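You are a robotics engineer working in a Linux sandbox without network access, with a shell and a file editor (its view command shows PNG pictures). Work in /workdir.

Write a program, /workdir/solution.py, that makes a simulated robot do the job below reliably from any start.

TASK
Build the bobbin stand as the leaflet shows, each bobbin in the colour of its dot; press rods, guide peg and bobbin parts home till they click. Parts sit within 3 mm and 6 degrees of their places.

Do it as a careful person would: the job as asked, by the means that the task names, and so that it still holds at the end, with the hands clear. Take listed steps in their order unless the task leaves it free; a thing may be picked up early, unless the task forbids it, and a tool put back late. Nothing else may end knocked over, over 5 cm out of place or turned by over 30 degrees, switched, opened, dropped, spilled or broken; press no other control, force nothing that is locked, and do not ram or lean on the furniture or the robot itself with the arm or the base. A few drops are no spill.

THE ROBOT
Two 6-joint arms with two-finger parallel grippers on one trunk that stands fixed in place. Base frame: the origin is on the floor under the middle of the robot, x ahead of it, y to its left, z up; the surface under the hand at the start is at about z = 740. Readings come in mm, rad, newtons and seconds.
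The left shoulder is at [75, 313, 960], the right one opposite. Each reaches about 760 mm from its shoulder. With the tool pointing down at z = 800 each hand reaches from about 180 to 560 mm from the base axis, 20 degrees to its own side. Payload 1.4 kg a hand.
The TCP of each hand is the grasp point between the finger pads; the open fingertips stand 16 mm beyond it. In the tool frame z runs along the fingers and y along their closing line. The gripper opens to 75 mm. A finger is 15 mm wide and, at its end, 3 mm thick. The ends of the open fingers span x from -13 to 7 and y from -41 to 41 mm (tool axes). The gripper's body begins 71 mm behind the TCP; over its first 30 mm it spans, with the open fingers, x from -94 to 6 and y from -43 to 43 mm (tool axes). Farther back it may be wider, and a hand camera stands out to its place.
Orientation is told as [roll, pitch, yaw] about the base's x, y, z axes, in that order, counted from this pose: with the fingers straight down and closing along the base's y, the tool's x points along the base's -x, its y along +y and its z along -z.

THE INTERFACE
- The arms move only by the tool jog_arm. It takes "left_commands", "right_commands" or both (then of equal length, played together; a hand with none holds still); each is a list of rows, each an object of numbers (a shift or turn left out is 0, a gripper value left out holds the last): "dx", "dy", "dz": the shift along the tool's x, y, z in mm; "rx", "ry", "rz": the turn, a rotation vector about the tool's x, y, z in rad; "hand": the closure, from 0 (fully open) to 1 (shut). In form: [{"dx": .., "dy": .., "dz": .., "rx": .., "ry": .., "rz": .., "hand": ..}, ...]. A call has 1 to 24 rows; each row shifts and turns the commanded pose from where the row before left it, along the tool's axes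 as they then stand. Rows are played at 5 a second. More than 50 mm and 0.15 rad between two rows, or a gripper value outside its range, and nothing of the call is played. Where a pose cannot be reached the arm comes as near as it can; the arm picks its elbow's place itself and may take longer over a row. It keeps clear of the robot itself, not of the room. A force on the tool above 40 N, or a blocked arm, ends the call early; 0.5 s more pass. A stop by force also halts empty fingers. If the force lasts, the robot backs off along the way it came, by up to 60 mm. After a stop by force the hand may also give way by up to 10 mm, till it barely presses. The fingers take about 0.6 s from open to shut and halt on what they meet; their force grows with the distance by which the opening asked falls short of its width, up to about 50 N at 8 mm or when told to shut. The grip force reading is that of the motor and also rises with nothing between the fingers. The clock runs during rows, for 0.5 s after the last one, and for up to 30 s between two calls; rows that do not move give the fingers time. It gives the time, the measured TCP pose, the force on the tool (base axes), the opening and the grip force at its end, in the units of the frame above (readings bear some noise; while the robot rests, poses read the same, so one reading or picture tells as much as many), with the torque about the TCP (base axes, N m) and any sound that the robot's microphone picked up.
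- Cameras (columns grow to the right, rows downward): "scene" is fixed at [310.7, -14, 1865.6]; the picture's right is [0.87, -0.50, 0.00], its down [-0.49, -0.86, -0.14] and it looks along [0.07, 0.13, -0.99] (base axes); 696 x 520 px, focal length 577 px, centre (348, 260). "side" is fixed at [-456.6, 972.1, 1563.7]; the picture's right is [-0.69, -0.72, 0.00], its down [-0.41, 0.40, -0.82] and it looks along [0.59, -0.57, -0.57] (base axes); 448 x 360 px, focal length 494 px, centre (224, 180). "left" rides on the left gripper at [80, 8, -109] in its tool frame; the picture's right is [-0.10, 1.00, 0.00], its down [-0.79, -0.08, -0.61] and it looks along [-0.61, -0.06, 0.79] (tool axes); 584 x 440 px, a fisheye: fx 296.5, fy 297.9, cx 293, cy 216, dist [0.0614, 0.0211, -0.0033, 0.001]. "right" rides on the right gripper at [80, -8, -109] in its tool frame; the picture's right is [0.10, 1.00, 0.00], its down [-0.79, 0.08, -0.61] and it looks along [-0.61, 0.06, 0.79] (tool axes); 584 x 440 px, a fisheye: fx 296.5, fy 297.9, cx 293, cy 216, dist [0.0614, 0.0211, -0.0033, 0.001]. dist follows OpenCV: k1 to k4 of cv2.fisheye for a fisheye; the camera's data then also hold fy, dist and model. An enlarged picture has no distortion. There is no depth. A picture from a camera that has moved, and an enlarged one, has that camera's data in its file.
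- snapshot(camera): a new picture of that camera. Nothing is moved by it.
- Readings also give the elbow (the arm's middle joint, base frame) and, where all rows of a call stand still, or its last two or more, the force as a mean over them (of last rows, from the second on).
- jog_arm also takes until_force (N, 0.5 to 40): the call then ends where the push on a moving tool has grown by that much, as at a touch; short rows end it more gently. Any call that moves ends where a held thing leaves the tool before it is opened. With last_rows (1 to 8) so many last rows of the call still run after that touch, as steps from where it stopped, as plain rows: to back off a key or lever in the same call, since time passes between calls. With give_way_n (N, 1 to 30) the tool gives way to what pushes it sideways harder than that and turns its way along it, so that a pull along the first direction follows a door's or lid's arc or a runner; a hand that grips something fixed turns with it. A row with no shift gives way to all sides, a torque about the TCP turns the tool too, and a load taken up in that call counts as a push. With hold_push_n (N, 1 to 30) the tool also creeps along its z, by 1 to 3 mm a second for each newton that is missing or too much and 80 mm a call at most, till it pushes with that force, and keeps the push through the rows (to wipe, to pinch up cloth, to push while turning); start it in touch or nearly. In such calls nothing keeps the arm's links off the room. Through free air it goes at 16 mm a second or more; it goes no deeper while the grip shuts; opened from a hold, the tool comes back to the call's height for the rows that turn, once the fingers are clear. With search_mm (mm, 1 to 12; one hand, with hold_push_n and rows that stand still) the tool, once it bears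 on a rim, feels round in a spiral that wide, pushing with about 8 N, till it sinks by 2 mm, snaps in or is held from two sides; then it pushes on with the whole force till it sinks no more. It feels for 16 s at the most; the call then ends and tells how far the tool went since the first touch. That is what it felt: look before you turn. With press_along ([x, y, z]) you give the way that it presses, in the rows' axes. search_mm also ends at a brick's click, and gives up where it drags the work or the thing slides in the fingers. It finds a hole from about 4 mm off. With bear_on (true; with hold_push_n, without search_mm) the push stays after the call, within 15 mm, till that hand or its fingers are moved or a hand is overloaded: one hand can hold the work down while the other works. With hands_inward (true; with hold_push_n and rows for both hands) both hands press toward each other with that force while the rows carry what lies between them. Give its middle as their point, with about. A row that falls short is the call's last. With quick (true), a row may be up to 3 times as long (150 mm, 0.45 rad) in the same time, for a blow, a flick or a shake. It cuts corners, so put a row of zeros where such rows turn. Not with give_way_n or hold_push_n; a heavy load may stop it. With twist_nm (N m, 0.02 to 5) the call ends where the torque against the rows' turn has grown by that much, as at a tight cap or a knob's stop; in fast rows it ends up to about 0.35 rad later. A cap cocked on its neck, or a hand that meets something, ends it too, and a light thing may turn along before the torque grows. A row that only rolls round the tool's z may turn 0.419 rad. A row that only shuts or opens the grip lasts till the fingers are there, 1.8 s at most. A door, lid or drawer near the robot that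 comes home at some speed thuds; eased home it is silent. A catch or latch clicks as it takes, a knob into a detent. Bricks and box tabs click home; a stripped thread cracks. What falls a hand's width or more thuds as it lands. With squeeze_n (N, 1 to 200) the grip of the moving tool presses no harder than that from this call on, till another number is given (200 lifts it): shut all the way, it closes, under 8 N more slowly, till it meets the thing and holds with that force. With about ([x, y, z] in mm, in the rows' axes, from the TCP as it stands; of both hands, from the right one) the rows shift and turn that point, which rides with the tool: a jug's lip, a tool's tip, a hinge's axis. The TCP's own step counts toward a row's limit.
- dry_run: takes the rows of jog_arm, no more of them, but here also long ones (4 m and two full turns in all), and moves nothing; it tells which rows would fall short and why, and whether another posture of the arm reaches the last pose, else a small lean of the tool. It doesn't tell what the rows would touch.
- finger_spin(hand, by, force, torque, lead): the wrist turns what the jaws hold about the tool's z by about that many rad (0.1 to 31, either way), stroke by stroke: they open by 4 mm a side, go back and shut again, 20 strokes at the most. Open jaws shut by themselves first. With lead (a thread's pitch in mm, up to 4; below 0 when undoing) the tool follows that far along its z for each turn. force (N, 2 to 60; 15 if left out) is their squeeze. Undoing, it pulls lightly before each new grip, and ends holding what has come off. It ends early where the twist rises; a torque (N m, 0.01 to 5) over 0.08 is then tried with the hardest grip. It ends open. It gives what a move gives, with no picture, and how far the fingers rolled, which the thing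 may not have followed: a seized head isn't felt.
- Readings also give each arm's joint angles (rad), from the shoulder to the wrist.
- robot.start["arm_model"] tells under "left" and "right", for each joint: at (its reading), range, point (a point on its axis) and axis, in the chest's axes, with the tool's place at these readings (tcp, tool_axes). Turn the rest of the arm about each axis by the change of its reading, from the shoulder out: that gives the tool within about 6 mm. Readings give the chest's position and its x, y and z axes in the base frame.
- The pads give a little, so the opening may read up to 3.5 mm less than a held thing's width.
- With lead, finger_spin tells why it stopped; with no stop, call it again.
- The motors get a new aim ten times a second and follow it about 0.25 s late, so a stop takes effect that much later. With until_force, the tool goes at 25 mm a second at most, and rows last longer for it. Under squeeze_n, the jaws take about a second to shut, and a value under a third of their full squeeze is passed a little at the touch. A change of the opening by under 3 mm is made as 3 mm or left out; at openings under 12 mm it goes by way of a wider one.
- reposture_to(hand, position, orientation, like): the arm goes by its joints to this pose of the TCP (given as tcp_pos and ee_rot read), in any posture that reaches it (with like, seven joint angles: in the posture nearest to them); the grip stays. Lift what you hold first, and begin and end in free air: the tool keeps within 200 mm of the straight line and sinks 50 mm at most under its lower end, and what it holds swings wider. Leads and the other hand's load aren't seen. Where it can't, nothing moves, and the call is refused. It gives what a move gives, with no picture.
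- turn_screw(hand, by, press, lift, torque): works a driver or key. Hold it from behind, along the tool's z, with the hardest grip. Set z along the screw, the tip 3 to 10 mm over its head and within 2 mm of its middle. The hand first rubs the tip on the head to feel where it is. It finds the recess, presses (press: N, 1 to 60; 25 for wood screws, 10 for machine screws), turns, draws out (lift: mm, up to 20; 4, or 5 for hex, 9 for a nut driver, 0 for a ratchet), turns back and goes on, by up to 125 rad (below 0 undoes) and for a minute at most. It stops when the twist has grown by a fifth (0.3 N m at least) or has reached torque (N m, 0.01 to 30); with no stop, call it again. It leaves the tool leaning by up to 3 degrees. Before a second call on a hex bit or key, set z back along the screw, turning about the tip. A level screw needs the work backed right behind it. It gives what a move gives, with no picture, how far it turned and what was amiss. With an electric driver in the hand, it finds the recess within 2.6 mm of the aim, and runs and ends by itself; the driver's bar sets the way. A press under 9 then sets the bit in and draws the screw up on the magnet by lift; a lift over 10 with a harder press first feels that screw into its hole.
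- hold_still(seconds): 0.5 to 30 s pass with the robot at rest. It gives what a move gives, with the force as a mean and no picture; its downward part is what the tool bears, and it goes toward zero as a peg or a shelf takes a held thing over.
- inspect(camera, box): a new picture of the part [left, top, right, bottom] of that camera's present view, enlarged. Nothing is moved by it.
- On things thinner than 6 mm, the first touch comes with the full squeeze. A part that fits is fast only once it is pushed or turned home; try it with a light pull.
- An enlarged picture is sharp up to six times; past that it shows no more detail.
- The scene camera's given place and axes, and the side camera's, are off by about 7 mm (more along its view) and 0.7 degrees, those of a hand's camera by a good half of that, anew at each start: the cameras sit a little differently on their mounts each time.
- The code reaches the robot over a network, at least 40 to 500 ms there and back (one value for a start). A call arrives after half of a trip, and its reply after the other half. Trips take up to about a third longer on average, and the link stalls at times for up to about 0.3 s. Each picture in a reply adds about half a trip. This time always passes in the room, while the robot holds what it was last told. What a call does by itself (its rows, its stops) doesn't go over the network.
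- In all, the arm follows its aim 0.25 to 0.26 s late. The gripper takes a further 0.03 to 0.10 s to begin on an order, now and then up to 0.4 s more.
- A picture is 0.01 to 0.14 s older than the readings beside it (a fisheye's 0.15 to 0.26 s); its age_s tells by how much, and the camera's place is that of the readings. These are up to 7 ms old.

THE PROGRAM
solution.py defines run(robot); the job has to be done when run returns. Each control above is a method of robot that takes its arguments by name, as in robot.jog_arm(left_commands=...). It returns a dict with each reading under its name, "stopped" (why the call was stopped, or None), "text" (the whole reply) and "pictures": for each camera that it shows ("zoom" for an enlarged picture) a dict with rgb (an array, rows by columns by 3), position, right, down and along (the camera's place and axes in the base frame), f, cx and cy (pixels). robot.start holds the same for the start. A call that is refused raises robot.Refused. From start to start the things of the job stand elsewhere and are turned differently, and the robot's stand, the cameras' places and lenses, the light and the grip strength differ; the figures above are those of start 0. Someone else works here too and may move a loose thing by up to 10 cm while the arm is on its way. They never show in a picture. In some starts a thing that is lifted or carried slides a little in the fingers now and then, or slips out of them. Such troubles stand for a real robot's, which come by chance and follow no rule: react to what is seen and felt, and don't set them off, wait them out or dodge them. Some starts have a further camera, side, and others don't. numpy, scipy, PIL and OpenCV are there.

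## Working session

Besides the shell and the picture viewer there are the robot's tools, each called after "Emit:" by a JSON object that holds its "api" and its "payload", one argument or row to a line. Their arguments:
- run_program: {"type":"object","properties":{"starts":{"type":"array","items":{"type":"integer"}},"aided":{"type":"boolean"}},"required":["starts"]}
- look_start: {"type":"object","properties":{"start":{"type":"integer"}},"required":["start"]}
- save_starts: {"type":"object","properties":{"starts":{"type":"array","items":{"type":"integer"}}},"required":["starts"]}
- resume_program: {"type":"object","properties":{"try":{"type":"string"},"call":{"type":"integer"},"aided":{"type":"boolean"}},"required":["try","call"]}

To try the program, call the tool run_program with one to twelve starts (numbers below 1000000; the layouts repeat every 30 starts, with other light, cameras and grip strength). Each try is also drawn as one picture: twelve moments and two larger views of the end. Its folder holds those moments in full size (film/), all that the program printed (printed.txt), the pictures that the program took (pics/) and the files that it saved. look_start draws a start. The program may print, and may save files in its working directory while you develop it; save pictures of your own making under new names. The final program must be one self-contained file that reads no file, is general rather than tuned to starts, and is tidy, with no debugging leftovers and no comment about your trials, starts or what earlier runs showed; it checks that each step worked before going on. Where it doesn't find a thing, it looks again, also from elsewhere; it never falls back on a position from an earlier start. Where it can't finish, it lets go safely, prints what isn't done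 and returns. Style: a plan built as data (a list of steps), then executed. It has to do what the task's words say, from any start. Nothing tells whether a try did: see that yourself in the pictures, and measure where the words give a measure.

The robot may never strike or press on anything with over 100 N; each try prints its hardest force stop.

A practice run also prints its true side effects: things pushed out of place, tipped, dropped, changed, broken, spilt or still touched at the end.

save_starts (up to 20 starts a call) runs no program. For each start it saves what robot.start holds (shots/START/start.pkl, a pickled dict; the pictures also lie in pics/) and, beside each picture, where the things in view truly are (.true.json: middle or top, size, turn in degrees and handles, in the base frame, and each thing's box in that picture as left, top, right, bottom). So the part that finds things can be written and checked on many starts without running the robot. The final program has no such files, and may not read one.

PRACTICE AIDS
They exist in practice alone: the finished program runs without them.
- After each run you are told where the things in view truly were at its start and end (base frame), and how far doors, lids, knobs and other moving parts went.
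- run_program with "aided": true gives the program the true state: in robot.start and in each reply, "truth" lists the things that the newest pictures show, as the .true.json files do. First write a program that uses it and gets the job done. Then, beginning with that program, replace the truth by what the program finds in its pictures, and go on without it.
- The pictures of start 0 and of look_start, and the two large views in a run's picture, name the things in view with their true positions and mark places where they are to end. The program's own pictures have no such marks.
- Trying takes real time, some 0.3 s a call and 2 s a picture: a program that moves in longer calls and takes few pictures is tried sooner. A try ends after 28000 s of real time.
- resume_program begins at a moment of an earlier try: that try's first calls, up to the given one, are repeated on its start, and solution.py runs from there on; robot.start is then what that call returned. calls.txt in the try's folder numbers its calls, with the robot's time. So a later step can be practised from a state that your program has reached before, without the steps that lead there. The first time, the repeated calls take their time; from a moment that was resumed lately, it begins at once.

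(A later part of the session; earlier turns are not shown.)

```bash
cd /workdir && cat src/a_*.py src/b_*.py src/c_*.py
```

```text
"""Builds the bobbin stand. Lengths are in mm, angles in rad, poses are 4x4 matrices."""
import functools
import itertools
from collections import namedtuple

import cv2
import numpy as np
from scipy.spatial import ConvexHull
from scipy.spatial.distance import cdist
from scipy.spatial.transform import Rotation

# ------------------------------------------------------------------ geometry

EX, EY, UP = np.eye(3)
TABLE, TRAY, PLANK_TOP = 740.0, 746.0, 770.0
norm = np.linalg.norm


def unit(v):
    v = np.asarray(v, float)
    return v / np.maximum(norm(v, axis=-1, keepdims=True), 1e-12)


def rot(vector):
    return cv2.Rodrigues(np.asarray(vector, float))[0]


def pose(rotation=np.eye(3), position=(0, 0, 0)):
    T = np.eye(4)
    T[:3, :3], T[:3, 3] = rotation, position
    return T


def shift(x, y, z):
    return pose(position=(x, y, z))


def flat(x, y, z, yaw):
    return pose(rot(UP * yaw), (x, y, z))


def inv(T):
    return pose(T[:3, :3].T, -T[:3, :3].T @ T[:3, 3])


def twist(v):
    return pose(rot(v[3:]), v[:3])


def untwist(T):
    return np.r_[T[:3, 3], Rotation.from_matrix(T[:3, :3]).as_rotvec()]


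def apply(T, points):
    return np.asarray(points, float) @ T[:3, :3].T + T[:3, 3]


def orthogonal(matrix):
    u, _, v = np.linalg.svd(matrix)
    return u @ v


def angle(a, b):
    return np.arctan2(norm(np.cross(a, b)), np.dot(a, b))


def swing(a, b):
    """The smallest rotation that takes direction a to direction b."""
    return rot(unit(np.cross(a, b)) * angle(a, b))


def heading(v):
    return np.arctan2(v[1], v[0])


def blend(A, B, part):
    turn = untwist(B @ inv(A))[3:]
    return pose(rot(turn * part) @ A[:3, :3], A[:3, 3] + (B[:3, 3] - A[:3, 3]) * part)


# ---------------------------------------------------------------- kinematics

SIDES = {"left": 1, "right": -1}
LOW = np.array([-2.583, -1.536, 0.035, -1.536, 0.035, -2.059])
HIGH = np.array([3.019, 2.059, 3.054, 1.536, 3.107, 2.059])
UPPER_ARM, FOREARM, KINK, WRIST, HAND, HAND_OFFSET = 264.0, 252.24, 0.24019, 74.0, 166.3, 44.0
STIFFNESS = np.array([80.0, 80, 80, 10, 10, 10])
FRICTION = np.array([1.8, 5.0, 2.5, 2.0, 2.2, 2.2]) / 1000
FINGERS_DOWN = np.diag([-1.0, 1.0, -1.0])


def column(side):
    return np.array([60.0, 300.0 * side, 960.0])


def chain(side, q):
    """Shoulder, elbow, forearm's end and wrist, the six joint axes, and the tool's pose."""
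    out = np.array([np.cos(q[0]), -side * np.sin(q[0]), 0])
    across = np.array([-out[1], out[0], 0])
    pitch = q[1] + q[2] + q[3]
    upper, fore, link, hinge = (np.sin(a) * out + np.cos(a) * UP
                                for a in (q[1], q[1] + q[2] - KINK, pitch, pitch - np.pi / 2))
    points = column(side) + np.cumsum([20 * out, UPPER_ARM * upper, FOREARM * fore, WRIST * link], 0)
    z = np.sin(q[4]) * link - side * np.cos(q[4]) * across
    y = np.sin(q[4]) * across + side * np.cos(q[4]) * link
    c, s = np.cos(q[5]), side * np.sin(q[5])
    x, y = -c * hinge - s * y, c * y - s * hinge
    axes = np.array([-side * UP, across, across, across, side * hinge, -side * z])
    return points, axes, pose(np.array([x, y, z]).T, points[3] + HAND * z + HAND_OFFSET * x)


def forward(side, q):
    return chain(side, q)[2]


def joints(side, T):
    """Joint angles for a tool pose or a stack of them; NaN where the arm is too short."""
    x, z = T[..., :3, 0], T[..., :3, 2]
    wrist = T[..., :3, 3] - HAND * z - HAND_OFFSET * x - column(side)
    turn = np.arctan2(wrist[..., 1], wrist[..., 0])
    c, s = np.cos(turn), np.sin(turn)
    z_out, z_across = z[..., 0] * c + z[..., 1] * s, z[..., 1] * c - z[..., 0] * s
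    x_out, x_across = x[..., 0] * c + x[..., 1] * s, x[..., 1] * c - x[..., 0] * s
    pitch = np.arctan2(z_out, z[..., 2]) % (2 * np.pi)
    level = np.hypot(z_out, z[..., 2])
    roll = np.arctan2(-side * x_across, level * (x_out * np.cos(pitch) - x[..., 2] * np.sin(pitch)))
    r = np.hypot(wrist[..., 0], wrist[..., 1]) - 20 - WRIST * np.sin(pitch)
    h = wrist[..., 2] - WRIST * np.cos(pitch)
    cosine = (r * r + h * h - UPPER_ARM ** 2 - FOREARM ** 2) / (2 * UPPER_ARM * FOREARM)
    bend = np.arccos(np.where(np.abs(cosine) < 1, cosine, np.nan))
    lift = np.arctan2(r, h) - np.arctan2(FOREARM * np.sin(bend), UPPER_ARM + FOREARM * np.cos(bend))
    return np.stack([-side * turn, lift, bend + KINK, pitch - lift - bend - KINK,
                     np.arctan2(level, -side * z_across), roll], -1)


def leeway(q):
    """How far (rad) a posture is from the joints' ends and from the stretched elbow."""
    room = np.minimum(np.minimum(q - LOW, HIGH - q).min(-1), q[..., 2] - KINK - 0.2)
    return np.nan_to_num(room, nan=-1.0)


def weight_torques(side, q):
    """The torque (N m) that the links' weight puts on each joint."""
    (shoulder, elbow, fore, wrist), axes, T = chain(side, q)
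    centres = np.array([(shoulder + elbow) / 2, (elbow + fore) / 2, (fore + wrist) / 2,
                        wrist + 20 * T[:3, 2], wrist + 70 * T[:3, 2] + 8 * T[:3, 0]])
    masses = np.triu(np.tile([1.3, 1.0, 0.45, 0.4, 0.7], (5, 1)))
    levers = masses @ centres - masses.sum(1)[:, None] * [shoulder, elbow, fore, wrist, wrist]
    return np.r_[0, 0.00981 * (levers[:, 0] * axes[1:, 1] - levers[:, 1] * axes[1:, 0])]


def strain(side, q, point, force):
    """How far the soft joints must be aimed beyond q for a point of the tool to exert a force (N)."""
    (shoulder, elbow, fore, wrist), axes, T = chain(side, q)
    pivots = np.array([column(side), shoulder, elbow, fore, wrist, wrist])
    return (axes * np.cross(apply(T, point) - pivots, force)).sum(1) / 1000 / STIFFNESS


def tool_pose(position, yaw, tilt):
    """Fingers down, leaning by tilt toward the heading yaw; the camera rides behind them."""
    return pose(rot(UP * yaw) @ rot(-EY * tilt) @ FINGERS_DOWN, position)


# -------------------------------------------------------------------- shapes

class Shape:
    """A solid made of convex pieces, with the edges that a camera can see of it."""

    def __init__(self):
        self.pieces, self.rings, self.lines, self.flanks = [], [], [], []

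    def hull(self, corners):
        corners = np.asarray(corners, float)
        bounds = np.r_[np.c_[np.eye(3), -corners.max(0)], np.c_[-np.eye(3), corners.min(0)]]
        self.pieces.append((np.unique(np.r_[ConvexHull(corners).equations, bounds].round(6), axis=0), corners))
        return self

    def box(self, low, high, edges=True):
        corners = np.array(list(itertools.product(*zip(low, high))), float)
        if edges:
            self.lines += [(a, b) for a, b in itertools.combinations(corners, 2) if (a != b).sum() == 1]
        return self.hull(corners)

    def frame(self, x, y, z):
        corners = np.array([(-x, -y, z), (x, -y, z), (x, y, z), (-x, y, z)], float)
        self.lines += list(zip(corners, np.roll(corners, 1, 0)))
        return self

    def turned(self, *profile):
        """Adds a convex piece of revolution about z, given by (radius, height) from below."""
        self.flanks += list(zip(profile, profile[1:]))
        return self.hull(np.vstack([circle((0, 0, z), r, 20)[0] for r, z in profile]))

    def circles(self, *rings, at=(0, 0)):
        self.rings += [(np.array([*at, z], float), r) for r, z in rings]
        return self

    def edges(self, eye, step):
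        """Points and tangents along all edges and along the outline as seen from eye."""
        found = [circle(c, r, max(12, int(2 * np.pi * r / step))) for c, r in self.rings]
        lines = list(self.lines)
        for (r0, z0), (r1, z1) in self.flanks:
            cosine = (r0 + (r1 - r0) / (z1 - z0) * (eye[2] - z0)) / max(norm(eye[:2]), 1e-6)
            if abs(cosine) < 1 and z1 - z0 > 1.5:
                for a in heading(eye) + np.arccos(cosine) * np.array([-1, 1]):
                    lines.append([np.array([r * np.cos(a), r * np.sin(a), z]) for r, z in ((r0, z0), (r1, z1))])
        for a, b in lines:
            n = max(2, int(norm(b - a) / step))
            found.append((a + np.outer((np.arange(n) + 0.5) / n, b - a), np.tile(unit(b - a), (n, 1))))
        return tuple(np.vstack(part) for part in zip(*found))

    def hides(self, eye, points, grow=0.0):
        """Which of the points lie behind the solid as seen from eye."""
        hidden = np.zeros(len(points), bool)
        rays = points - eye
        for planes, _ in self.pieces:
            outside, slope = planes[:, :3] @ eye + planes[:, 3] - grow, rays @ planes[:, :3].T
            meet = -outside / np.where(np.abs(slope) < 1e-9, 1e-9, slope)
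            enter = np.where(slope < 0, meet, 0).max(1)
            hidden |= enter < np.minimum(np.where(slope < 0, 1, meet).min(1), 1)
        return hidden

    def gap(self, points, enough):
        """A lower bound of the distance to the nearest of the points, or enough if that is less."""
        for planes, corners in self.pieces:
            near = points[((points > corners.min(0) - enough) & (points < corners.max(0) + enough)).all(1)]
            if len(near):
                enough = min(enough, (near @ planes[:, :3].T + planes[:, 3]).max(1).min())
        return enough

    def corners(self):
        return np.vstack([corners for _, corners in self.pieces])

    def skin(self):
        """Points all over the surface, a few millimetres apart."""
        step = np.clip(np.ptp(self.corners, axis=0).max() / 50, 4, 7)
        points = []
        for _, corners in self.pieces:
            for face in corners[ConvexHull(corners).simplices]:
                n = int(norm(face - np.roll(face, 1, 0), axis=1).max() / (0.6 * step)) + 1
                shares = np.array([(i, j, n - i - j) for i in range(n + 1) for j in range(n + 1 - i)]) / n
                points.append(shares @ face)
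        points = np.vstack(points)
        return points[np.unique(np.floor(points / step + 0.5), axis=0, return_index=True)[1]]


def circle(centre, radius, n):
    a = np.arange(n) * 2 * np.pi / n
    out = np.c_[np.cos(a), np.sin(a), 0 * a]
    return centre + radius * out, np.cross(UP, out)


ROD_HOLES = [np.array([x, 16.0, 0]) for x in (-88, 0, 88)]
DOTS = [np.array([x, -40.0, 0.5]) for x in (-88, 0, 88)]
PEG_HOLE = np.array([44.0, -40.0, 0])


def plank_shape():
    shape = Shape().box((-135, -60, -30), (135, 60, 0), edges=False).frame(135, 60, 0)
    shape.circles((5.1, 0), at=PEG_HOLE[:2])
    for hole, dot in zip(ROD_HOLES, DOTS):
        shape.circles((4.6, 0), at=hole[:2]).circles((9, dot[2]), at=dot[:2])
    return shape


def disc(shape):
    return shape.turned((29, 10), (30, 11), (30, 17), (29, 18)).circles((30, 11), (30, 17), (29, 18))


def tray_shape():
    shape = Shape()
    for s in (1, -1):
        shape.box(*np.sort([(s * 125, -170, 0), (s * 130, 170, 12)], 0), edges=False)
        shape.box(*np.sort([(-130, s * 165, 0), (130, s * 170, 12)], 0), edges=False)
    return shape.frame(130, 170, 12).frame(125, 165, 12)


def finger_pieces(shape, sign=1, half=0.0):
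    """Adds one finger, its outline given as x, z and the y of its inner and outer faces."""
    tip, neck = [(7, 16, 0, 3), (-4, 16, 0, 3)], [(7, -10, 0.5, 7.3), (-29, -10, 1, 7.3)]
    waist = [(7, -36, 1, 18), (-56, -36, 2, 14)]
    heel = [(7, -50, 1.5, 24), (-94, -52, 2, 22), (7, -64, 2, 24), (-94, -64, 2, 24)]
    for outline in (tip + neck, neck + waist, waist + heel):
        shape.hull([(x, sign * (half + y), z) for x, z, *faces in outline for y in faces])
    return shape


def hand_body():
    return Shape().box((-94, -48, -98), (8, 48, -64), edges=False).box((-88, -31, -195), (-13, 31, -98), edges=False)


def palm_shape():
    """The gripper's body and motor, and the camera on its stalk."""
    cube = np.array(list(itertools.product((-13, 13), (-21, 21), (-13, 13))))
    return hand_body().box((-14, -12, -125), (75, 12, -113)).hull(cube @ rot(EY * 0.657) + (86, 0, -122))


@functools.lru_cache(None)
def gripper_shape(width):
    """What a gripper at an opening hides from a camera."""
    return finger_pieces(finger_pieces(hand_body(), 1, width / 2), -1, width / 2)


def finger_outline(width):
    """The edges of the fingers that stand against the background in their own camera's picture."""
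    shape = Shape()
    lines = [((-6, -0.15, 14), (-37.9, 1.56, -20)), ((7, 3.3, 14), (7, 7.04, -7)), ((7, 8.38, -13), (7, 21.84, -45)),
             ((6.3, 0.3, 16), (6.3, 2.3, 16)), ((5, 0.23, 16), (-3, 0.23, 16))]
    shape.lines = [(np.array(line) + (0, width / 2, 0)) * (1, sign, 1) for line in lines for sign in (1, -1)]
    return shape


FINGER, PALM = finger_pieces(Shape()), palm_shape()
PLANK = plank_shape()
DISC_TRAY = tray_shape()
CORE_TRAY = tray_shape().box((-92, 106, 6), (92, 134, 30))
RACK_HOLES = [np.array([x, 120.0, 6]) for x in (-80, -30, 20, 80)]
STAND = Shape().box((20, -435, 800), (165, 435, 897)).box((-90, -45, 897), (10, 45, 1300))
STAND.box((15, 255, 897), (110, 345, 1000)).box((15, -345, 897), (110, -255, 1000))
LEAFLET = Shape().hull([(x, y, z) for x, z in ((0, 0), (150, 260), (200, 0)) for y in (-210, 210)])
RAIL = Shape().box((-105, -11, 0), (105, 11, 20))
ROD = Shape().turned((3, 0), (4, 1), (4, 147), (3, 148)).circles((3, 0), (3, 148))
PEG = (Shape().turned((3.8, 0), (4.5, 0.7), (4.5, 12)).turned((9, 12), (9, 26), (5.8, 38))
       .turned((5.8, 38), (9, 50.5), (8.7, 57.3), (5, 60)).circles((4.5, 0.7), (9, 12), (5, 60)))
WHORL = (disc(Shape()).turned((20, 0), (20, 4), (17, 10)).turned((7.8, 18), (7.8, 26.8), (6.6, 28))
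         .circles((20, 0), (7.8, 18), (7.8, 26.8), (5, 28)))
END = (disc(Shape()).turned((6.6, 0), (7.8, 1.2), (7.8, 10)).turned((12.2, 18), (12.2, 29), (11.2, 30))
       .circles((6.6, 0), (12.2, 18), (12.2, 29), (5.4, 30)))
CORE = (Shape().turned((11.5, 0), (12, 0.5), (12, 69.5), (11.5, 70)).turned((15.9, 8), (16.55, 8.7), (16.55, 61.3), (15.9, 62))
        .circles((12, 0.5), (8.6, 0), (15.9, 8), (15.9, 62), (12, 69.5), (8.6, 70)))


# -------------------------------------------------------------------- vision

class View:
    """A picture with its lens and the pose of its camera."""

    def __init__(self, picture, camera=None):
        self.rgb = picture["rgb"].astype(np.float32)
        self.light = (self.rgb / 255) ** 2.2
        self.size = np.array(self.rgb.shape[1::-1])
        told = pose(orthogonal(np.array([picture[k] for k in ("right", "down", "along")]).T), picture["position"])
        self.camera = told if camera is None else camera
        self.fisheye = picture.get("dist")
        self.focal = np.array([picture["f"], picture.get("fy", picture["f"])])
        self.centre = np.array([picture["cx"], picture["cy"]]) - (0.5 if self.fisheye is None else 0.7)

    def project(self, points, camera=None):
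        X = apply(inv(self.camera if camera is None else camera), points)
        if self.fisheye is None:
            return self.centre + self.focal * X[..., :2] / np.maximum(X[..., 2:], 1e-3)
        r = np.maximum(norm(X[..., :2], axis=-1, keepdims=True), 1e-9)
        off = np.arctan2(r, X[..., 2:])
        return self.centre + self.focal * X[..., :2] * off * np.polyval([*self.fisheye[::-1], 1], off ** 2) / r

    def shows(self, pixels, border=3):
        return ((pixels > border) & (pixels < self.size - 1 - border)).all(-1)

    def sample(self, image, pixels):
        grid = np.asarray(pixels, np.float32).reshape(-1, 2)
        rows = np.resize(grid, (len(grid) // 1024 + 1, 1024, 2))
        values = cv2.remap(image, rows, None, cv2.INTER_LINEAR, borderMode=cv2.BORDER_REPLICATE)
        return values.reshape((-1,) + image.shape[2:])[:len(grid)].reshape(pixels.shape[:-1] + image.shape[2:])

    def contrast(self, pixels, normals, reach):
        """The strength of edges along each normal, in half pixels from -reach to reach."""
        along = np.arange(-reach - 0.75, reach + 1, 0.5)
        line = pixels[:, None] + along[:, None] * normals[:, None]
        tangents = (normals[:, ::-1] * [1, -1])[:, None]
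        light = sum(self.sample(self.light, line + k * tangents) for k in (-2, -1, 0, 1, 2)) / 5
        level = cv2.blur(light.max(-1), (12, 1))[:, 1:-2]
        return norm(light[:, 3:] - light[:, :-3], axis=-1) * 77 / (level + 0.01) ** 0.545


class Body:
    """A shape at a pose. spread is how far it may be off, as a covariance about pivot."""

    def __init__(self, shape, at, spread=None, pivot=(0, 0, 0)):
        self.shape, self.pose, self.spread, self.pivot = shape, at, spread, np.asarray(pivot, float)
        self.match = self.seen = 0.0

    def hides(self, eye, points, grow):
        back = inv(self.pose)
        return self.shape.hides(apply(back, eye), apply(back, points), grow)


def spread(mm, degrees, axes=np.eye(3)):
    both = np.kron(np.eye(2), axes)
    return both @ np.diag(np.r_[np.ones(3) * mm, np.radians(np.ones(3) * degrees)] ** 2) @ both.T


def visible_edges(view, body, others):
    """The body's edge points in sight: places, pixels, normals, and normal pixels per mm."""
    eye = view.camera[:3, 3]
    local_eye = apply(inv(body.pose), eye)
    step = np.clip(7 * norm(local_eye) / view.focal[0], 1.2, 6)
    points, tangents = body.shape.edges(local_eye, step)
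    keep = ~body.shape.hides(local_eye, points, -0.15)
    points, tangents = apply(body.pose, points[keep]), tangents[keep] @ body.pose[:3, :3].T
    keep = view.shows(view.project(points)) & (norm(np.cross(tangents, unit(points - eye)), axis=1) > 0.15)
    for other in others:
        if other is not body and keep.any():
            keep[keep] = ~other.hides(eye, points[keep], 0.3)
    points, tangents = points[keep], tangents[keep]
    pixels = view.project(points)
    slopes = np.stack([view.project(points + 0.01 * e) - pixels for e in np.eye(3)], -1) / 0.01
    normals = unit(np.einsum("nij,nj->ni", slopes, tangents))[:, ::-1] * [1, -1]
    return points, pixels, normals, np.einsum("ni,nij->nj", normals, slopes)


def edge_peaks(strength):
    """Sub-pixel places of the peaks in each row of strength, and their weights (0 elsewhere)."""
    a, b, c = strength[:, :-2], strength[:, 1:-1], strength[:, 2:]
    places = (np.arange(b.shape[1]) - (b.shape[1] - 1) / 2) / 2
    places = places + 0.25 * np.clip((a - c) / np.minimum(a - 2 * b + c, -1e-6), -1, 1)
    nearby = cv2.dilate(b, np.ones((1, 17)))
    return places, ((b >= a) & (b > c)) * b ** 2 / (b ** 2 + 7.0 ** 2) * np.sqrt(b / (nearby + 1e-6))


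def best_guess(slopes, weights, mean, covariance, rng):
    """A random search, narrowing step by step, for the shift that lays most points on edges."""
    prior, middle, rows = np.linalg.inv(covariance), (weights.shape[1] - 1) / 2, np.arange(len(slopes))
    centres, scatter = mean[None], covariance
    for _ in range(7):
        width = np.clip(0.5 * np.sqrt(np.median(np.einsum("ni,ij,nj->n", slopes, scatter, slopes))), 1, 12)
        kernel = np.exp(-0.5 * (np.arange(-int(2 * width), int(2 * width) + 1) / width) ** 2)
        padded = np.pad(weights, ((0, 0), (len(kernel) // 2,) * 2))
        score = np.max([k * padded[:, i:i + weights.shape[1]] for i, k in enumerate(kernel)], 0)
        tries = rng.multivariate_normal(0 * mean, scatter, 1200) + centres[rng.integers(len(centres), size=1200)]
        index = np.clip(np.rint(2 * tries @ slopes.T + middle).astype(int), 0, weights.shape[1] - 1)
        merit = score[rows, index].sum(1) - 0.7 * np.einsum("ni,ij,nj->n", tries - mean, prior, tries - mean)
        centres = tries[np.argsort(-merit)[:40]]
        scatter = 0.15 * np.cov(centres.T) + 0.15 * scatter
    return centres[0]


def align(views, bodies, loose=(), reaches=(12, 4, 2, 2), search=False):
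    """Moves the bodies that have a spread until their edges lie on those in the pictures.

    Bodies without a spread only hide things. loose lists (views, spread) of cameras that may
    move too. Sets each body's match (the share of its edges found) and its covariance.
    """
    free = [b for b in bodies if b.spread is not None]
    spreads = [b.spread for b in free] + [s for _, s in loose]
    n = 6 * len(spreads)
    covariance, total = np.zeros((n, n)), np.zeros(n)
    for i, s in enumerate(spreads):
        covariance[6 * i:6 * i + 6, 6 * i:6 * i + 6] = s
    prior = np.linalg.inv(covariance)
    for stage, reach in enumerate(reaches):
        pivots = [apply(b.pose, b.pivot) for b in free] + [group[0].camera[:3, 3] for group, _ in loose]
        slopes, strength, owner = [], [], []
        for view, (i, body) in itertools.product(views, enumerate(free)):
            points, pixels, normals, gain = visible_edges(view, body, bodies)
            if len(points):
                block = np.zeros((len(points), n))
                movers = [(i, 1)] + [(len(free) + k, -1) for k, (group, _) in enumerate(loose) if view in group]
                for k, sign in movers:
                    block[:, 6 * k:6 * k + 6] = sign * np.c_[gain, np.cross(points - pivots[k], gain)]
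                slopes.append(block)
                strength.append(view.contrast(pixels, normals, reach))
                owner += [i] * len(points)
        if len(owner) < 12:
            for body in free:
                body.match = body.seen = 0.0
            return
        slopes, owner = np.vstack(slopes), np.array(owner)
        places, weights = edge_peaks(np.vstack(strength))
        x, rows, widths = np.zeros(n), np.arange(len(owner)), np.geomspace(reach / 1.5, max(reach / 8, 0.4), 6)
        if search and stage == 0:
            thin = slice(None, None, len(owner) // 400 + 1)
            x = best_guess(slopes[thin], weights[thin], -total, covariance, np.random.default_rng(0))
            widths = (2, 1.5, 1)
        for width in widths:
            like = weights / (1 + ((places - (slopes @ x)[:, None]) / width) ** 2) ** 2
            pick = like.argmax(1)
            w = 0.3 * like[rows, pick] / width ** 2
            information = slopes.T @ (slopes * w[:, None]) + prior
            x = np.linalg.solve(information, slopes.T @ (w * places[rows, pick]) - prior @ total)
        total += x
        moves = [shift(*p) @ twist(v) @ shift(*-p) for p, v in zip(pivots, x.reshape(-1, 6))]
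        for body, move in zip(free, moves):
            body.pose = move @ body.pose
        for (group, _), move in zip(loose, moves[len(free):]):
            for view in group:
                view.camera = move @ view.camera
    hit = (np.abs(places[rows, pick] - slopes @ x) < 1.0) & (weights[rows, pick] > 0.3)
    for i, body in enumerate(free):
        body.seen = (owner == i).sum()
        body.match = hit[owner == i].sum() / max(body.seen, 1)
        body.covariance = np.linalg.inv(information)[6 * i:6 * i + 6, 6 * i:6 * i + 6]
```

```bash
cd /workdir && cat src/d_*.py src/e_*.py src/f_*.py src/g_*.py
```

```text
# --------------------------------------------------------------- calibration

class ArmModel:
    """Where a tool truly is for given joint readings, learned from looks at the plank.

    The unknowns are the errors of the arm's base and of the hand, the joints' zero errors,
    their sag under the links' weight, and the play of the first joint.
    """

    SCALE = np.r_[[15] * 3, [0.015] * 3, [3] * 3, [0.01] * 3, [0.025] * 6,
                  [0.0005, 0.001, 0.003, 0.006, 0.002], 0.001]
    USUAL = np.r_[8, 0, 0, 0, -0.012, 0, [0] * 9, 0.03, 0, 0, [0.0005, 0.0007, 0.007, 0.012, 0], -0.0015]

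    def __init__(self, side, mount):
        self.side, self.mount = side, mount
        self.errors, self.looks = np.zeros(len(self.SCALE)), []

    def parts(self, q, way, errors):
        e = self.USUAL + errors * self.SCALE
        offsets = e[12:18] + np.r_[e[23] * way, e[18:23] * weight_torques(self.side, q)[1:]]
        return shift(*column(self.side)) @ twist(e[:6]) @ shift(*-column(self.side)), offsets, twist(e[6:12])

    def tool(self, q, way=0.0, errors=None):
        base, offsets, hand = self.parts(q, way, self.errors if errors is None else errors)
        return base @ forward(self.side, q + offsets) @ hand

    def rough(self, T, near, way=0.0):
        """The joint readings for a true pose or a stack of them, with the sag of the posture near."""
        base, offsets, hand = self.parts(near, way, self.errors)
        return joints(self.side, inv(base) @ T @ inv(hand)) - offsets

    def readings(self, T, way=0.0):
        """The joint readings at which the tool truly has the pose T."""
        q = np.zeros(6)
        for _ in range(4):
            q = self.rough(T, np.nan_to_num(q), way)
        return q

    def learn(self, q, way, camera, plank):
        """Adds a look in which the plank, seen from the pose camera, was aligned as the body plank."""
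        back = np.kron(np.eye(2), plank.pose[:3, :3].T)
        noise = back @ (plank.covariance + spread(0.4, 0.1)) @ back.T
        self.looks.append((q, way, inv(camera) @ plank.pose, np.linalg.cholesky(np.linalg.inv(noise)).T))

    def misfits(self, plank, errors):
        return np.array([weight @ untwist(inv(plank) @ self.tool(q, way, errors) @ self.mount @ seen)
                         for q, way, seen, weight in self.looks])

    def solve(self, plank):
        for _ in range(3):
            misfit = self.misfits(plank, self.errors)
            trust = np.repeat(1 / np.sqrt(1 + (misfit ** 2).sum(1) / 25), 6)
            slopes = np.array([(self.misfits(plank, self.errors + 1e-4 * e) - misfit).ravel() * trust / 1e-4
                               for e in np.eye(len(self.errors))])
            information = slopes @ slopes.T + np.eye(len(self.errors))
            self.errors = self.errors - np.linalg.solve(information, slopes @ (misfit.ravel() * trust) + self.errors)
        return norm(self.misfits(plank, self.errors), axis=1)


# ---------------------------------------------------------------- collisions

LINK_RADIUS = 42.0
Load = namedtuple("Load", "shape pose")


def link_points(side, q):
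    """Points along the axes of the upper arm, and along those of the forearm and wrist."""
    (shoulder, elbow, fore, wrist), _, _ = chain(side, q)
    return np.linspace(shoulder, elbow, 9), np.r_[np.linspace(elbow, fore, 9), np.linspace(fore, wrist, 3)]


def arm_points(side, q, T, width):
    """Points all over an arm, for the other arm to keep away from."""
    ball = LINK_RADIUS * unit([v for v in itertools.product((-1, 0, 1), repeat=3) if any(v)])
    finger = FINGER.skin[::3] + (0, width / 2, 0)
    hand = apply(T, np.r_[PALM.skin[::6], finger, finger * (1, -1, 1)])
    return np.r_[hand, (np.vstack(link_points(side, q))[:, None] + ball).reshape(-1, 3)]


class Clutter:
    """All that an arm must not touch: points on things, the floor under them and the walls."""

    def __init__(self, points, walls, floor=TRAY):
        self.points, self.walls, self.floor = points, walls, floor

    def slack(self, side, T, width, load=None, enough=8.0):
        """The room (mm) left around the arm beyond its safety margins, up to enough."""
        q = joints(side, T)
        if leeway(q) < 0:
            return -100.0
        upper, links = link_points(side, q)
        finger = FINGER.corners + (0, width / 2, 0)
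        tips, palm = apply(T, np.r_[finger, finger * (1, -1, 1)]), apply(T, PALM.corners)
        sideways = np.r_[tips[:, 1], palm[:, 1], links[:, 1] - LINK_RADIUS, links[:, 1] + LINK_RADIUS]
        local = apply(inv(T), self.points[norm(self.points - apply(T, (-10, 0, -90)), axis=1) < 150 + enough])
        slack = min(enough, tips[:, 2].min() - self.floor - 1, palm[:, 2].min() - self.floor - 4,
                    sideways.min() - self.walls[0], self.walls[1] - sideways.max(),
                    PALM.gap(apply(inv(T), upper), 99) - LINK_RADIUS - 5)
        if slack > 0:
            slack = PALM.gap(local, slack + 4) - 4
            local[:, 1] = np.abs(local[:, 1]) - width / 2
            slack = FINGER.gap(local, slack + 1) - 1
        reach = LINK_RADIUS + 8 + enough
        near = self.points[((self.points > links.min(0) - reach) & (self.points < links.max(0) + reach)).all(1)]
        if slack > 0 and len(near):
            slack = min(slack, cdist(near, links).min() - LINK_RADIUS - 8)
        if slack > 0 and load:
            at = T @ load.pose
            slack = min(load.shape.gap(apply(inv(at), self.points), slack),
                        apply(at, load.shape.corners)[:, 2].min() - self.floor)
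        return slack

    def route(self, side, start, goal, width, load, margin):
        """Postures from start to goal that keep margin mm of slack, or None."""
        if np.isnan([start, goal]).any():
            return None
        ends = [forward(side, q) for q in (start, goal)]
        spare = [self.slack(side, T, width, load, margin) for T in ends]

        def clear(a, b):
            path = between(side, a, b, 12, 0.06)
            for i in sorted(range(len(path)), key=lambda i: i % 5):
                T = forward(side, path[i])
                need = min(s - 1 + 0.1 * norm(T[:3, 3] - end[:3, 3]) for s, end in zip(spare, ends))
                if self.slack(side, T, width, load, margin) < min(need, margin):
                    return False
            return True

        if clear(start, goal):
            return [start, goal]
        rng = np.random.default_rng(0)
        for scatter in np.linspace(0, 1, 60):
            stops = []
            for T in ends:
                away = rng.uniform(40, 200) * UP - rng.uniform(0, 100) * T[:3, 2] + scatter * rng.normal(0, 60, 3)
                stops.append(joints(side, shift(*away) @ T) + scatter * rng.normal(0, 0.15, 6))
            for via in ([stops[0]], [stops[1]], stops):
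                path = [start, *via, goal]
                if leeway(np.array(via)).min() > 0.05 and all(clear(a, b) for a, b in zip(path, path[1:])):
                    return path
        return None


def between(side, a, b, mm, turn):
    """Postures after a up to b, evenly spaced, in steps of the tool under mm and turn."""
    tools = [forward(side, q) for q in np.linspace(a, b, 7)]
    steps = np.array([untwist(inv(A) @ B) for A, B in zip(tools, tools[1:])])
    count = int(6 * max(norm(steps[:, :3], axis=1).max() / mm, norm(steps[:, 3:], axis=1).max() / turn)) + 1
    return np.linspace(a, b, count + 1)[1:]


# ---------------------------------------------------------------------- arms

class Trouble(Exception):
    """A step did not work out; it may be tried again."""


class Rig:
    """The robot with both arms, whose state follows every reply."""

    def __init__(self, robot):
        self.robot, self.clicks = robot, 0
        self.arms = [Arm(self, name) for name in SIDES]
        self.note(robot.start)
        for arm in self.arms:
            arm.forget_aim()

    def note(self, reply):
        for arm in self.arms:
            arm.read(reply)
        self.clicks += any(word in str(reply.get("heard")) for word in ("snap", "click"))
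        self.reply = reply  #dev
        if reply.get("heard") or reply.get("stopped"): trace("!!", reply["time"], reply.get("heard"), reply["stopped"])  #dev
        return reply

    def call(self, tool, **arguments):
        try:
            return self.note(getattr(self.robot, tool)(**arguments))
        except self.robot.Refused as refusal:
            raise Trouble(f"{tool} was refused: {refusal}")

    def picture(self, camera, box=None):
        if box is None:
            return self.robot.snapshot(camera=camera)["pictures"][camera]
        return self.robot.inspect(camera=camera, box=box)["pictures"]["zoom"]

    def zoom(self, name, whole, points):
        """An enlarged view of the points by the camera whose whole view is given."""
        pixels = whole.project(points)
        middle, half = (pixels.min(0) + pixels.max(0)) / 2, max(np.ptp(pixels, axis=0).max() / 2 + 12, 50)
        half = np.minimum(half, whole.size / 2)
        middle = np.clip(middle, half, whole.size - half)
        return View(self.picture(name, [int(v) for v in (*(middle - half), *(middle + half))]), whole.camera)


class Arm:
    def __init__(self, rig, name):
        self.rig, self.name, self.side = rig, name, SIDES[name]
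        self.q, self.way, self.held, self.load = None, 0.0, None, None
        self.lens = View(rig.robot.start["pictures"][name])
        self.lens.mat = mat_tone(self.lens)
        self.model = ArmModel(self.side, inv(self.told(rig.robot.start)) @ self.lens.camera)

    def told(self, reply):
        turn = Rotation.from_euler("xyz", reply[f"{self.name}_ee_rot"]).as_matrix()
        return pose(turn @ FINGERS_DOWN, reply[f"{self.name}_tcp_pos"])

    def read(self, reply):
        q = joints(self.side, self.told(reply))
        if np.isnan(q).any():
            q = np.delete(reply[f"{self.name}_joint angles"], 2)
        if self.q is not None:
            self.way = np.clip(self.way + (q[0] - self.q[0]) / 0.0015, -1, 1)
        self.q, self.width = q, reply[f"{self.name}_grip_width"]
        self.force = np.array(reply.get(f"{self.name}_mean force", reply[f"{self.name}_ft_force"]))
        self.update()

    def update(self):
        self.tool = self.model.tool(self.q, self.way)

    @property
    def other(self):
        return self.rig.arms[self is self.rig.arms[0]]

    def body(self):
        return Body(gripper_shape(round(self.width)), self.tool)

    def look(self, points=None):
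        """A picture of the hand's camera, enlarged on the points if there are any."""
        self.lens.camera = self.tool @ self.model.mount
        if points is None:
            view = View(self.rig.picture(self.name), self.lens.camera)
        else:
            view = self.rig.zoom(self.name, self.lens, points)
        view.mat = self.lens.mat
        return view

    def jog(self, rows, **options):
        """Plays rows; after a stop the robot aims at where the tool then is."""
        for first in range(0, len(rows), 24):
            reply = self.rig.call("jog_arm", **{f"{self.name}_commands": rows[first:first + 24]}, **options)
            if reply["stopped"] or any("reach" in key for key in reply) or "hold_push_n" in options:
                self.forget_aim()
                break
        return reply

    def forget_aim(self):
        self.aim, self.wish, self.lead, self.trim = forward(self.side, self.q), self.q, np.zeros(6), np.zeros(6)

    def rows(self, postures):
        """Rows through the postures, in which each joint's aim leads by as much as its friction holds it back."""
        rows = []
        for q in np.array(postures) + self.trim:
            self.lead = np.clip(self.lead + 1.5 * (q - self.wish), -FRICTION, FRICTION)
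            aim = forward(self.side, q + self.lead)
            rows.append(dict(zip(("dx", "dy", "dz", "rx", "ry", "rz"), untwist(inv(self.aim) @ aim).tolist())))
            self.aim, self.wish = aim, q
        return rows

    def posture(self, T):
        q = self.model.readings(T, self.way)
        if leeway(q) < -0.15:
            raise Trouble(f"the {self.name} arm cannot reach there")
        return q

    def follow(self, path, speed=44):
        """Goes through a list of true postures, starting and ending gently."""
        fine = np.vstack([between(self.side, a, b, speed / 4, speed / 1400) for a, b in zip(path, path[1:])])
        marks, last = [0], len(fine) - 1
        while marks[-1] < last:
            marks.append(marks[-1] + int(np.clip(min(marks[-1] + 2, (last - marks[-1]) / 2), 1, 4)))
        return self.jog(self.rows([self.posture(forward(self.side, q)) for q in fine[marks]]) + [{}])

    def straight(self, T, step=15, rest=0, **options):
        """Moves the tool along a straight line to the pose T."""
        start = self.model.tool(self.wish - self.trim, self.way)
        change = untwist(inv(start) @ T)
        count = int(max(norm(change[:3]) / step, norm(change[3:]) / 0.08)) + 1
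        postures = [self.posture(blend(start, T, (i + 1) / count)) for i in range(count)]
        return self.jog(self.rows(postures) + [{}] * rest, **options)

    def settle(self, T, mm=1.0, point=(0, 0, 0), tries=6):
        """Goes to the pose T and corrects the aim until a point that rides with the tool is in place."""
        for _ in range(tries):
            check(self.straight(T))
            miss = inv(self.tool) @ T
            trace("settle", deg(untwist(miss)), apply(miss, point) - point)  #dev
            if norm(apply(miss, point) - point) < mm and norm(untwist(miss)[3:]) < 0.015 * mm:
                break
            self.trim = np.clip(self.trim + 0.4 * (self.posture(T) - self.q), -0.02, 0.02)

    def push(self, T, point, newtons, rest=2):
        """Holds the pose T while a point of the tool pushes straight down."""
        q = self.posture(T)
        down = forward(self.side, q)[:3, :3] @ T[:3, :3].T @ -UP
        aims = between(self.side, self.wish - self.trim, q + strain(self.side, q, point, newtons * down), 8, 0.04)
        return self.jog(self.rows(aims) + [{}] * rest)

    def open(self, width):
        """Sets the fingers to an opening; 0 grips."""
        return self.jog([{"hand": float(np.clip(1 - width / 75, 0, 1))}, {}])


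def check(reply):
    if reply["stopped"]:
        raise Trouble(f"a move was stopped: {reply['stopped']}")


# ------------------------------------------------------------ finding things

COLOURS = ("orange", "teal", "purple")
CELL = 2.0
FIELD = np.array([[100.0, -650.0], [900.0, 820.0]])


def ramp(value, low, high):
    return np.clip((value - low) / (high - low), 0, 1)


def tones(view):
    """Logarithmic redness, blueness and brightness of each pixel."""
    r, g, b = np.log(cv2.GaussianBlur(view.rgb, (0, 0), 0.6) + 8).transpose(2, 0, 1)
    return np.dstack([r - g, b - g, np.max([r, g, b], 0)])


def mat_tone(view):
    """The tones of the green table mat, which serve as this picture's white balance."""
    x, y = np.meshgrid(np.arange(260, 620, 5.0), np.arange(-400, 650, 5.0))
    pixels = view.project(np.stack([x, y, 0 * x + TABLE], -1))
    seen = view.sample(tones(view), pixels[view.shows(pixels)])
    seen = seen[seen[:, 2] > np.percentile(seen[:, 2], 70) - 0.6]
    return np.median(seen[np.argsort(seen[:, 0] + seen[:, 1])[:len(seen) // 3 + 1]], 0)


def materials(view, mat):
    """For each material, how much each pixel looks like it (0 to 1)."""
    red, blue, bright = (tones(view) - mat).transpose(2, 0, 1)
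    grey = ramp(np.hypot(red - 0.07, blue - 0.07), 0.24, 0.14)
    return {"orange": ramp(red, 0.28, 0.42) * ramp(blue, -0.05, -0.18),
            "teal": ramp(red, -0.15, -0.35),
            "purple": ramp(blue, 0.18, 0.35) * ramp(red, 0.1, 0.25),
            "beech": ramp(red - blue, 0.12, 0.3) * ramp(blue, -0.02, -0.12) * ramp(red, 0.55, 0.4) * ramp(bright, -0.3, 0.1),
            "walnut": ramp(red, 0.08, 0.2) * ramp(np.abs(blue + 0.05), 0.3, 0.2),
            "white": grey * ramp(bright, 0.1, 0.6),
            "lit": ramp(bright, -0.75, -0.55)}


class Survey:
    """Maps of the table from above, one for each material and height, merged from several views."""

    def __init__(self, views, covers=()):
        self.sources, self.maps = [], {}
        for view in views:
            looks = materials(view, view.mat)
            for body in covers:
                for _, corners in body.shape.pieces:
                    corners = apply(body.pose, corners)
                    if apply(inv(view.camera), corners)[:, 2].min() > 20:
                        cv2.fillConvexPoly(looks["lit"], cv2.convexHull(view.project(corners).astype(np.int32)), 0)
            self.sources.append((view, looks))
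        self.grid = np.stack(np.meshgrid(*(np.arange(*span, CELL) for span in FIELD.T), indexing="ij"), -1)

    def map(self, material, height):
        if (material, height) not in self.maps:
            points = np.dstack([self.grid, np.full(self.grid.shape[:2], height)])
            total, weight = 0.0, 0.02
            for view, looks in self.sources:
                pixels, rays = view.project(points), points - view.camera[:3, 3]
                lit, value = view.sample(np.dstack([looks["lit"], looks[material]]), pixels).transpose(2, 0, 1)
                distance = norm(rays, axis=-1)
                share = lit * view.shows(pixels) * np.minimum(view.focal[0] / distance, 1) * (rays[..., 2] / distance) ** 4
                total, weight = total + share * value, weight + share
            self.maps[material, height] = np.pad(np.float32(total / weight), 150)
        return self.maps[material, height]

    def search(self, template, yaws, region=FIELD, count=3):
        """The best places (score, x, y, yaw) of a template: rows of material, height, points, weight."""
        (x0, y0), (x1, y1) = ((np.clip(region, *FIELD) - FIELD[0]) / CELL).astype(int)
        scores = np.zeros((len(yaws), x1 - x0, y1 - y0), np.float32)
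        for score, yaw in zip(scores, yaws):
            for material, height, points, weight in template:
                image = self.map(material, height)
                steps = np.rint(points @ rot(UP * yaw)[:2, :2].T / CELL).astype(int) + 150
                score += sum(image[x0 + i:x1 + i, y0 + j:y1 + j] for i, j in steps) * (weight / len(points))
        best, found = scores.max(0), []
        for _ in range(count):
            i, j = np.unravel_index(best.argmax(), best.shape)
            found.append((float(best[i, j]), *self.grid[x0 + i, y0 + j], yaws[scores[:, i, j].argmax()]))
            cv2.circle(best, (int(j), int(i)), 12, -9, -1)
        return found


def ring(radius, at=(0, 0), n=16):
    return circle(0, radius, n)[0][:, :2] + at[:2]


def patch(x, y, nx, ny, at=(0, 0)):
    return np.array(list(itertools.product(np.linspace(-x, x, nx), np.linspace(-y, y, ny)))) + at


def border(x, y, nx, ny, at=(0, 0)):
    return np.r_[patch(x, y, nx, 2, at), patch(x, y, 2, ny + 2, at)[np.arange(2 * ny + 4) % (ny + 2) % (ny + 1) > 0]]


def degrees(*span):
    return np.radians(np.arange(*span))


PLANK_TEMPLATE = [("walnut", PLANK_TOP, border(128, 53, 10, 4), 0.5), ("walnut", PLANK_TOP, border(147, 72, 10, 4), -0.5)]
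PLANK_TEMPLATE += [(colour, PLANK_TOP, ring(radius, dot, 6), weight) for colour, dot in zip(COLOURS, DOTS)
                   for radius, weight in ((4, 0.2), (16, -0.2))]
RIM_TEMPLATE = [("beech", 750.0, border(127.5, 167.5, 14, 16), 1.3), ("beech", 750.0, border(141, 181, 7, 8), -1)]
RACK_TEMPLATE = [("beech", 768.0, patch(86, 8, 12, 2, (0, 120)), 0.4)] + [(*row[:3], row[3] * 0.6) for row in RIM_TEMPLATE]
LEAFLET_TEMPLATE = [("white", TABLE + up * 0.866, patch(0, 200, 1, 12, (up / 2, 0)), weight)
                    for up, weight in ((8, 0.6), (60, 0.4))] + [("white", TABLE, patch(0, 200, 1, 12, (-15, 0)), -1)]
```

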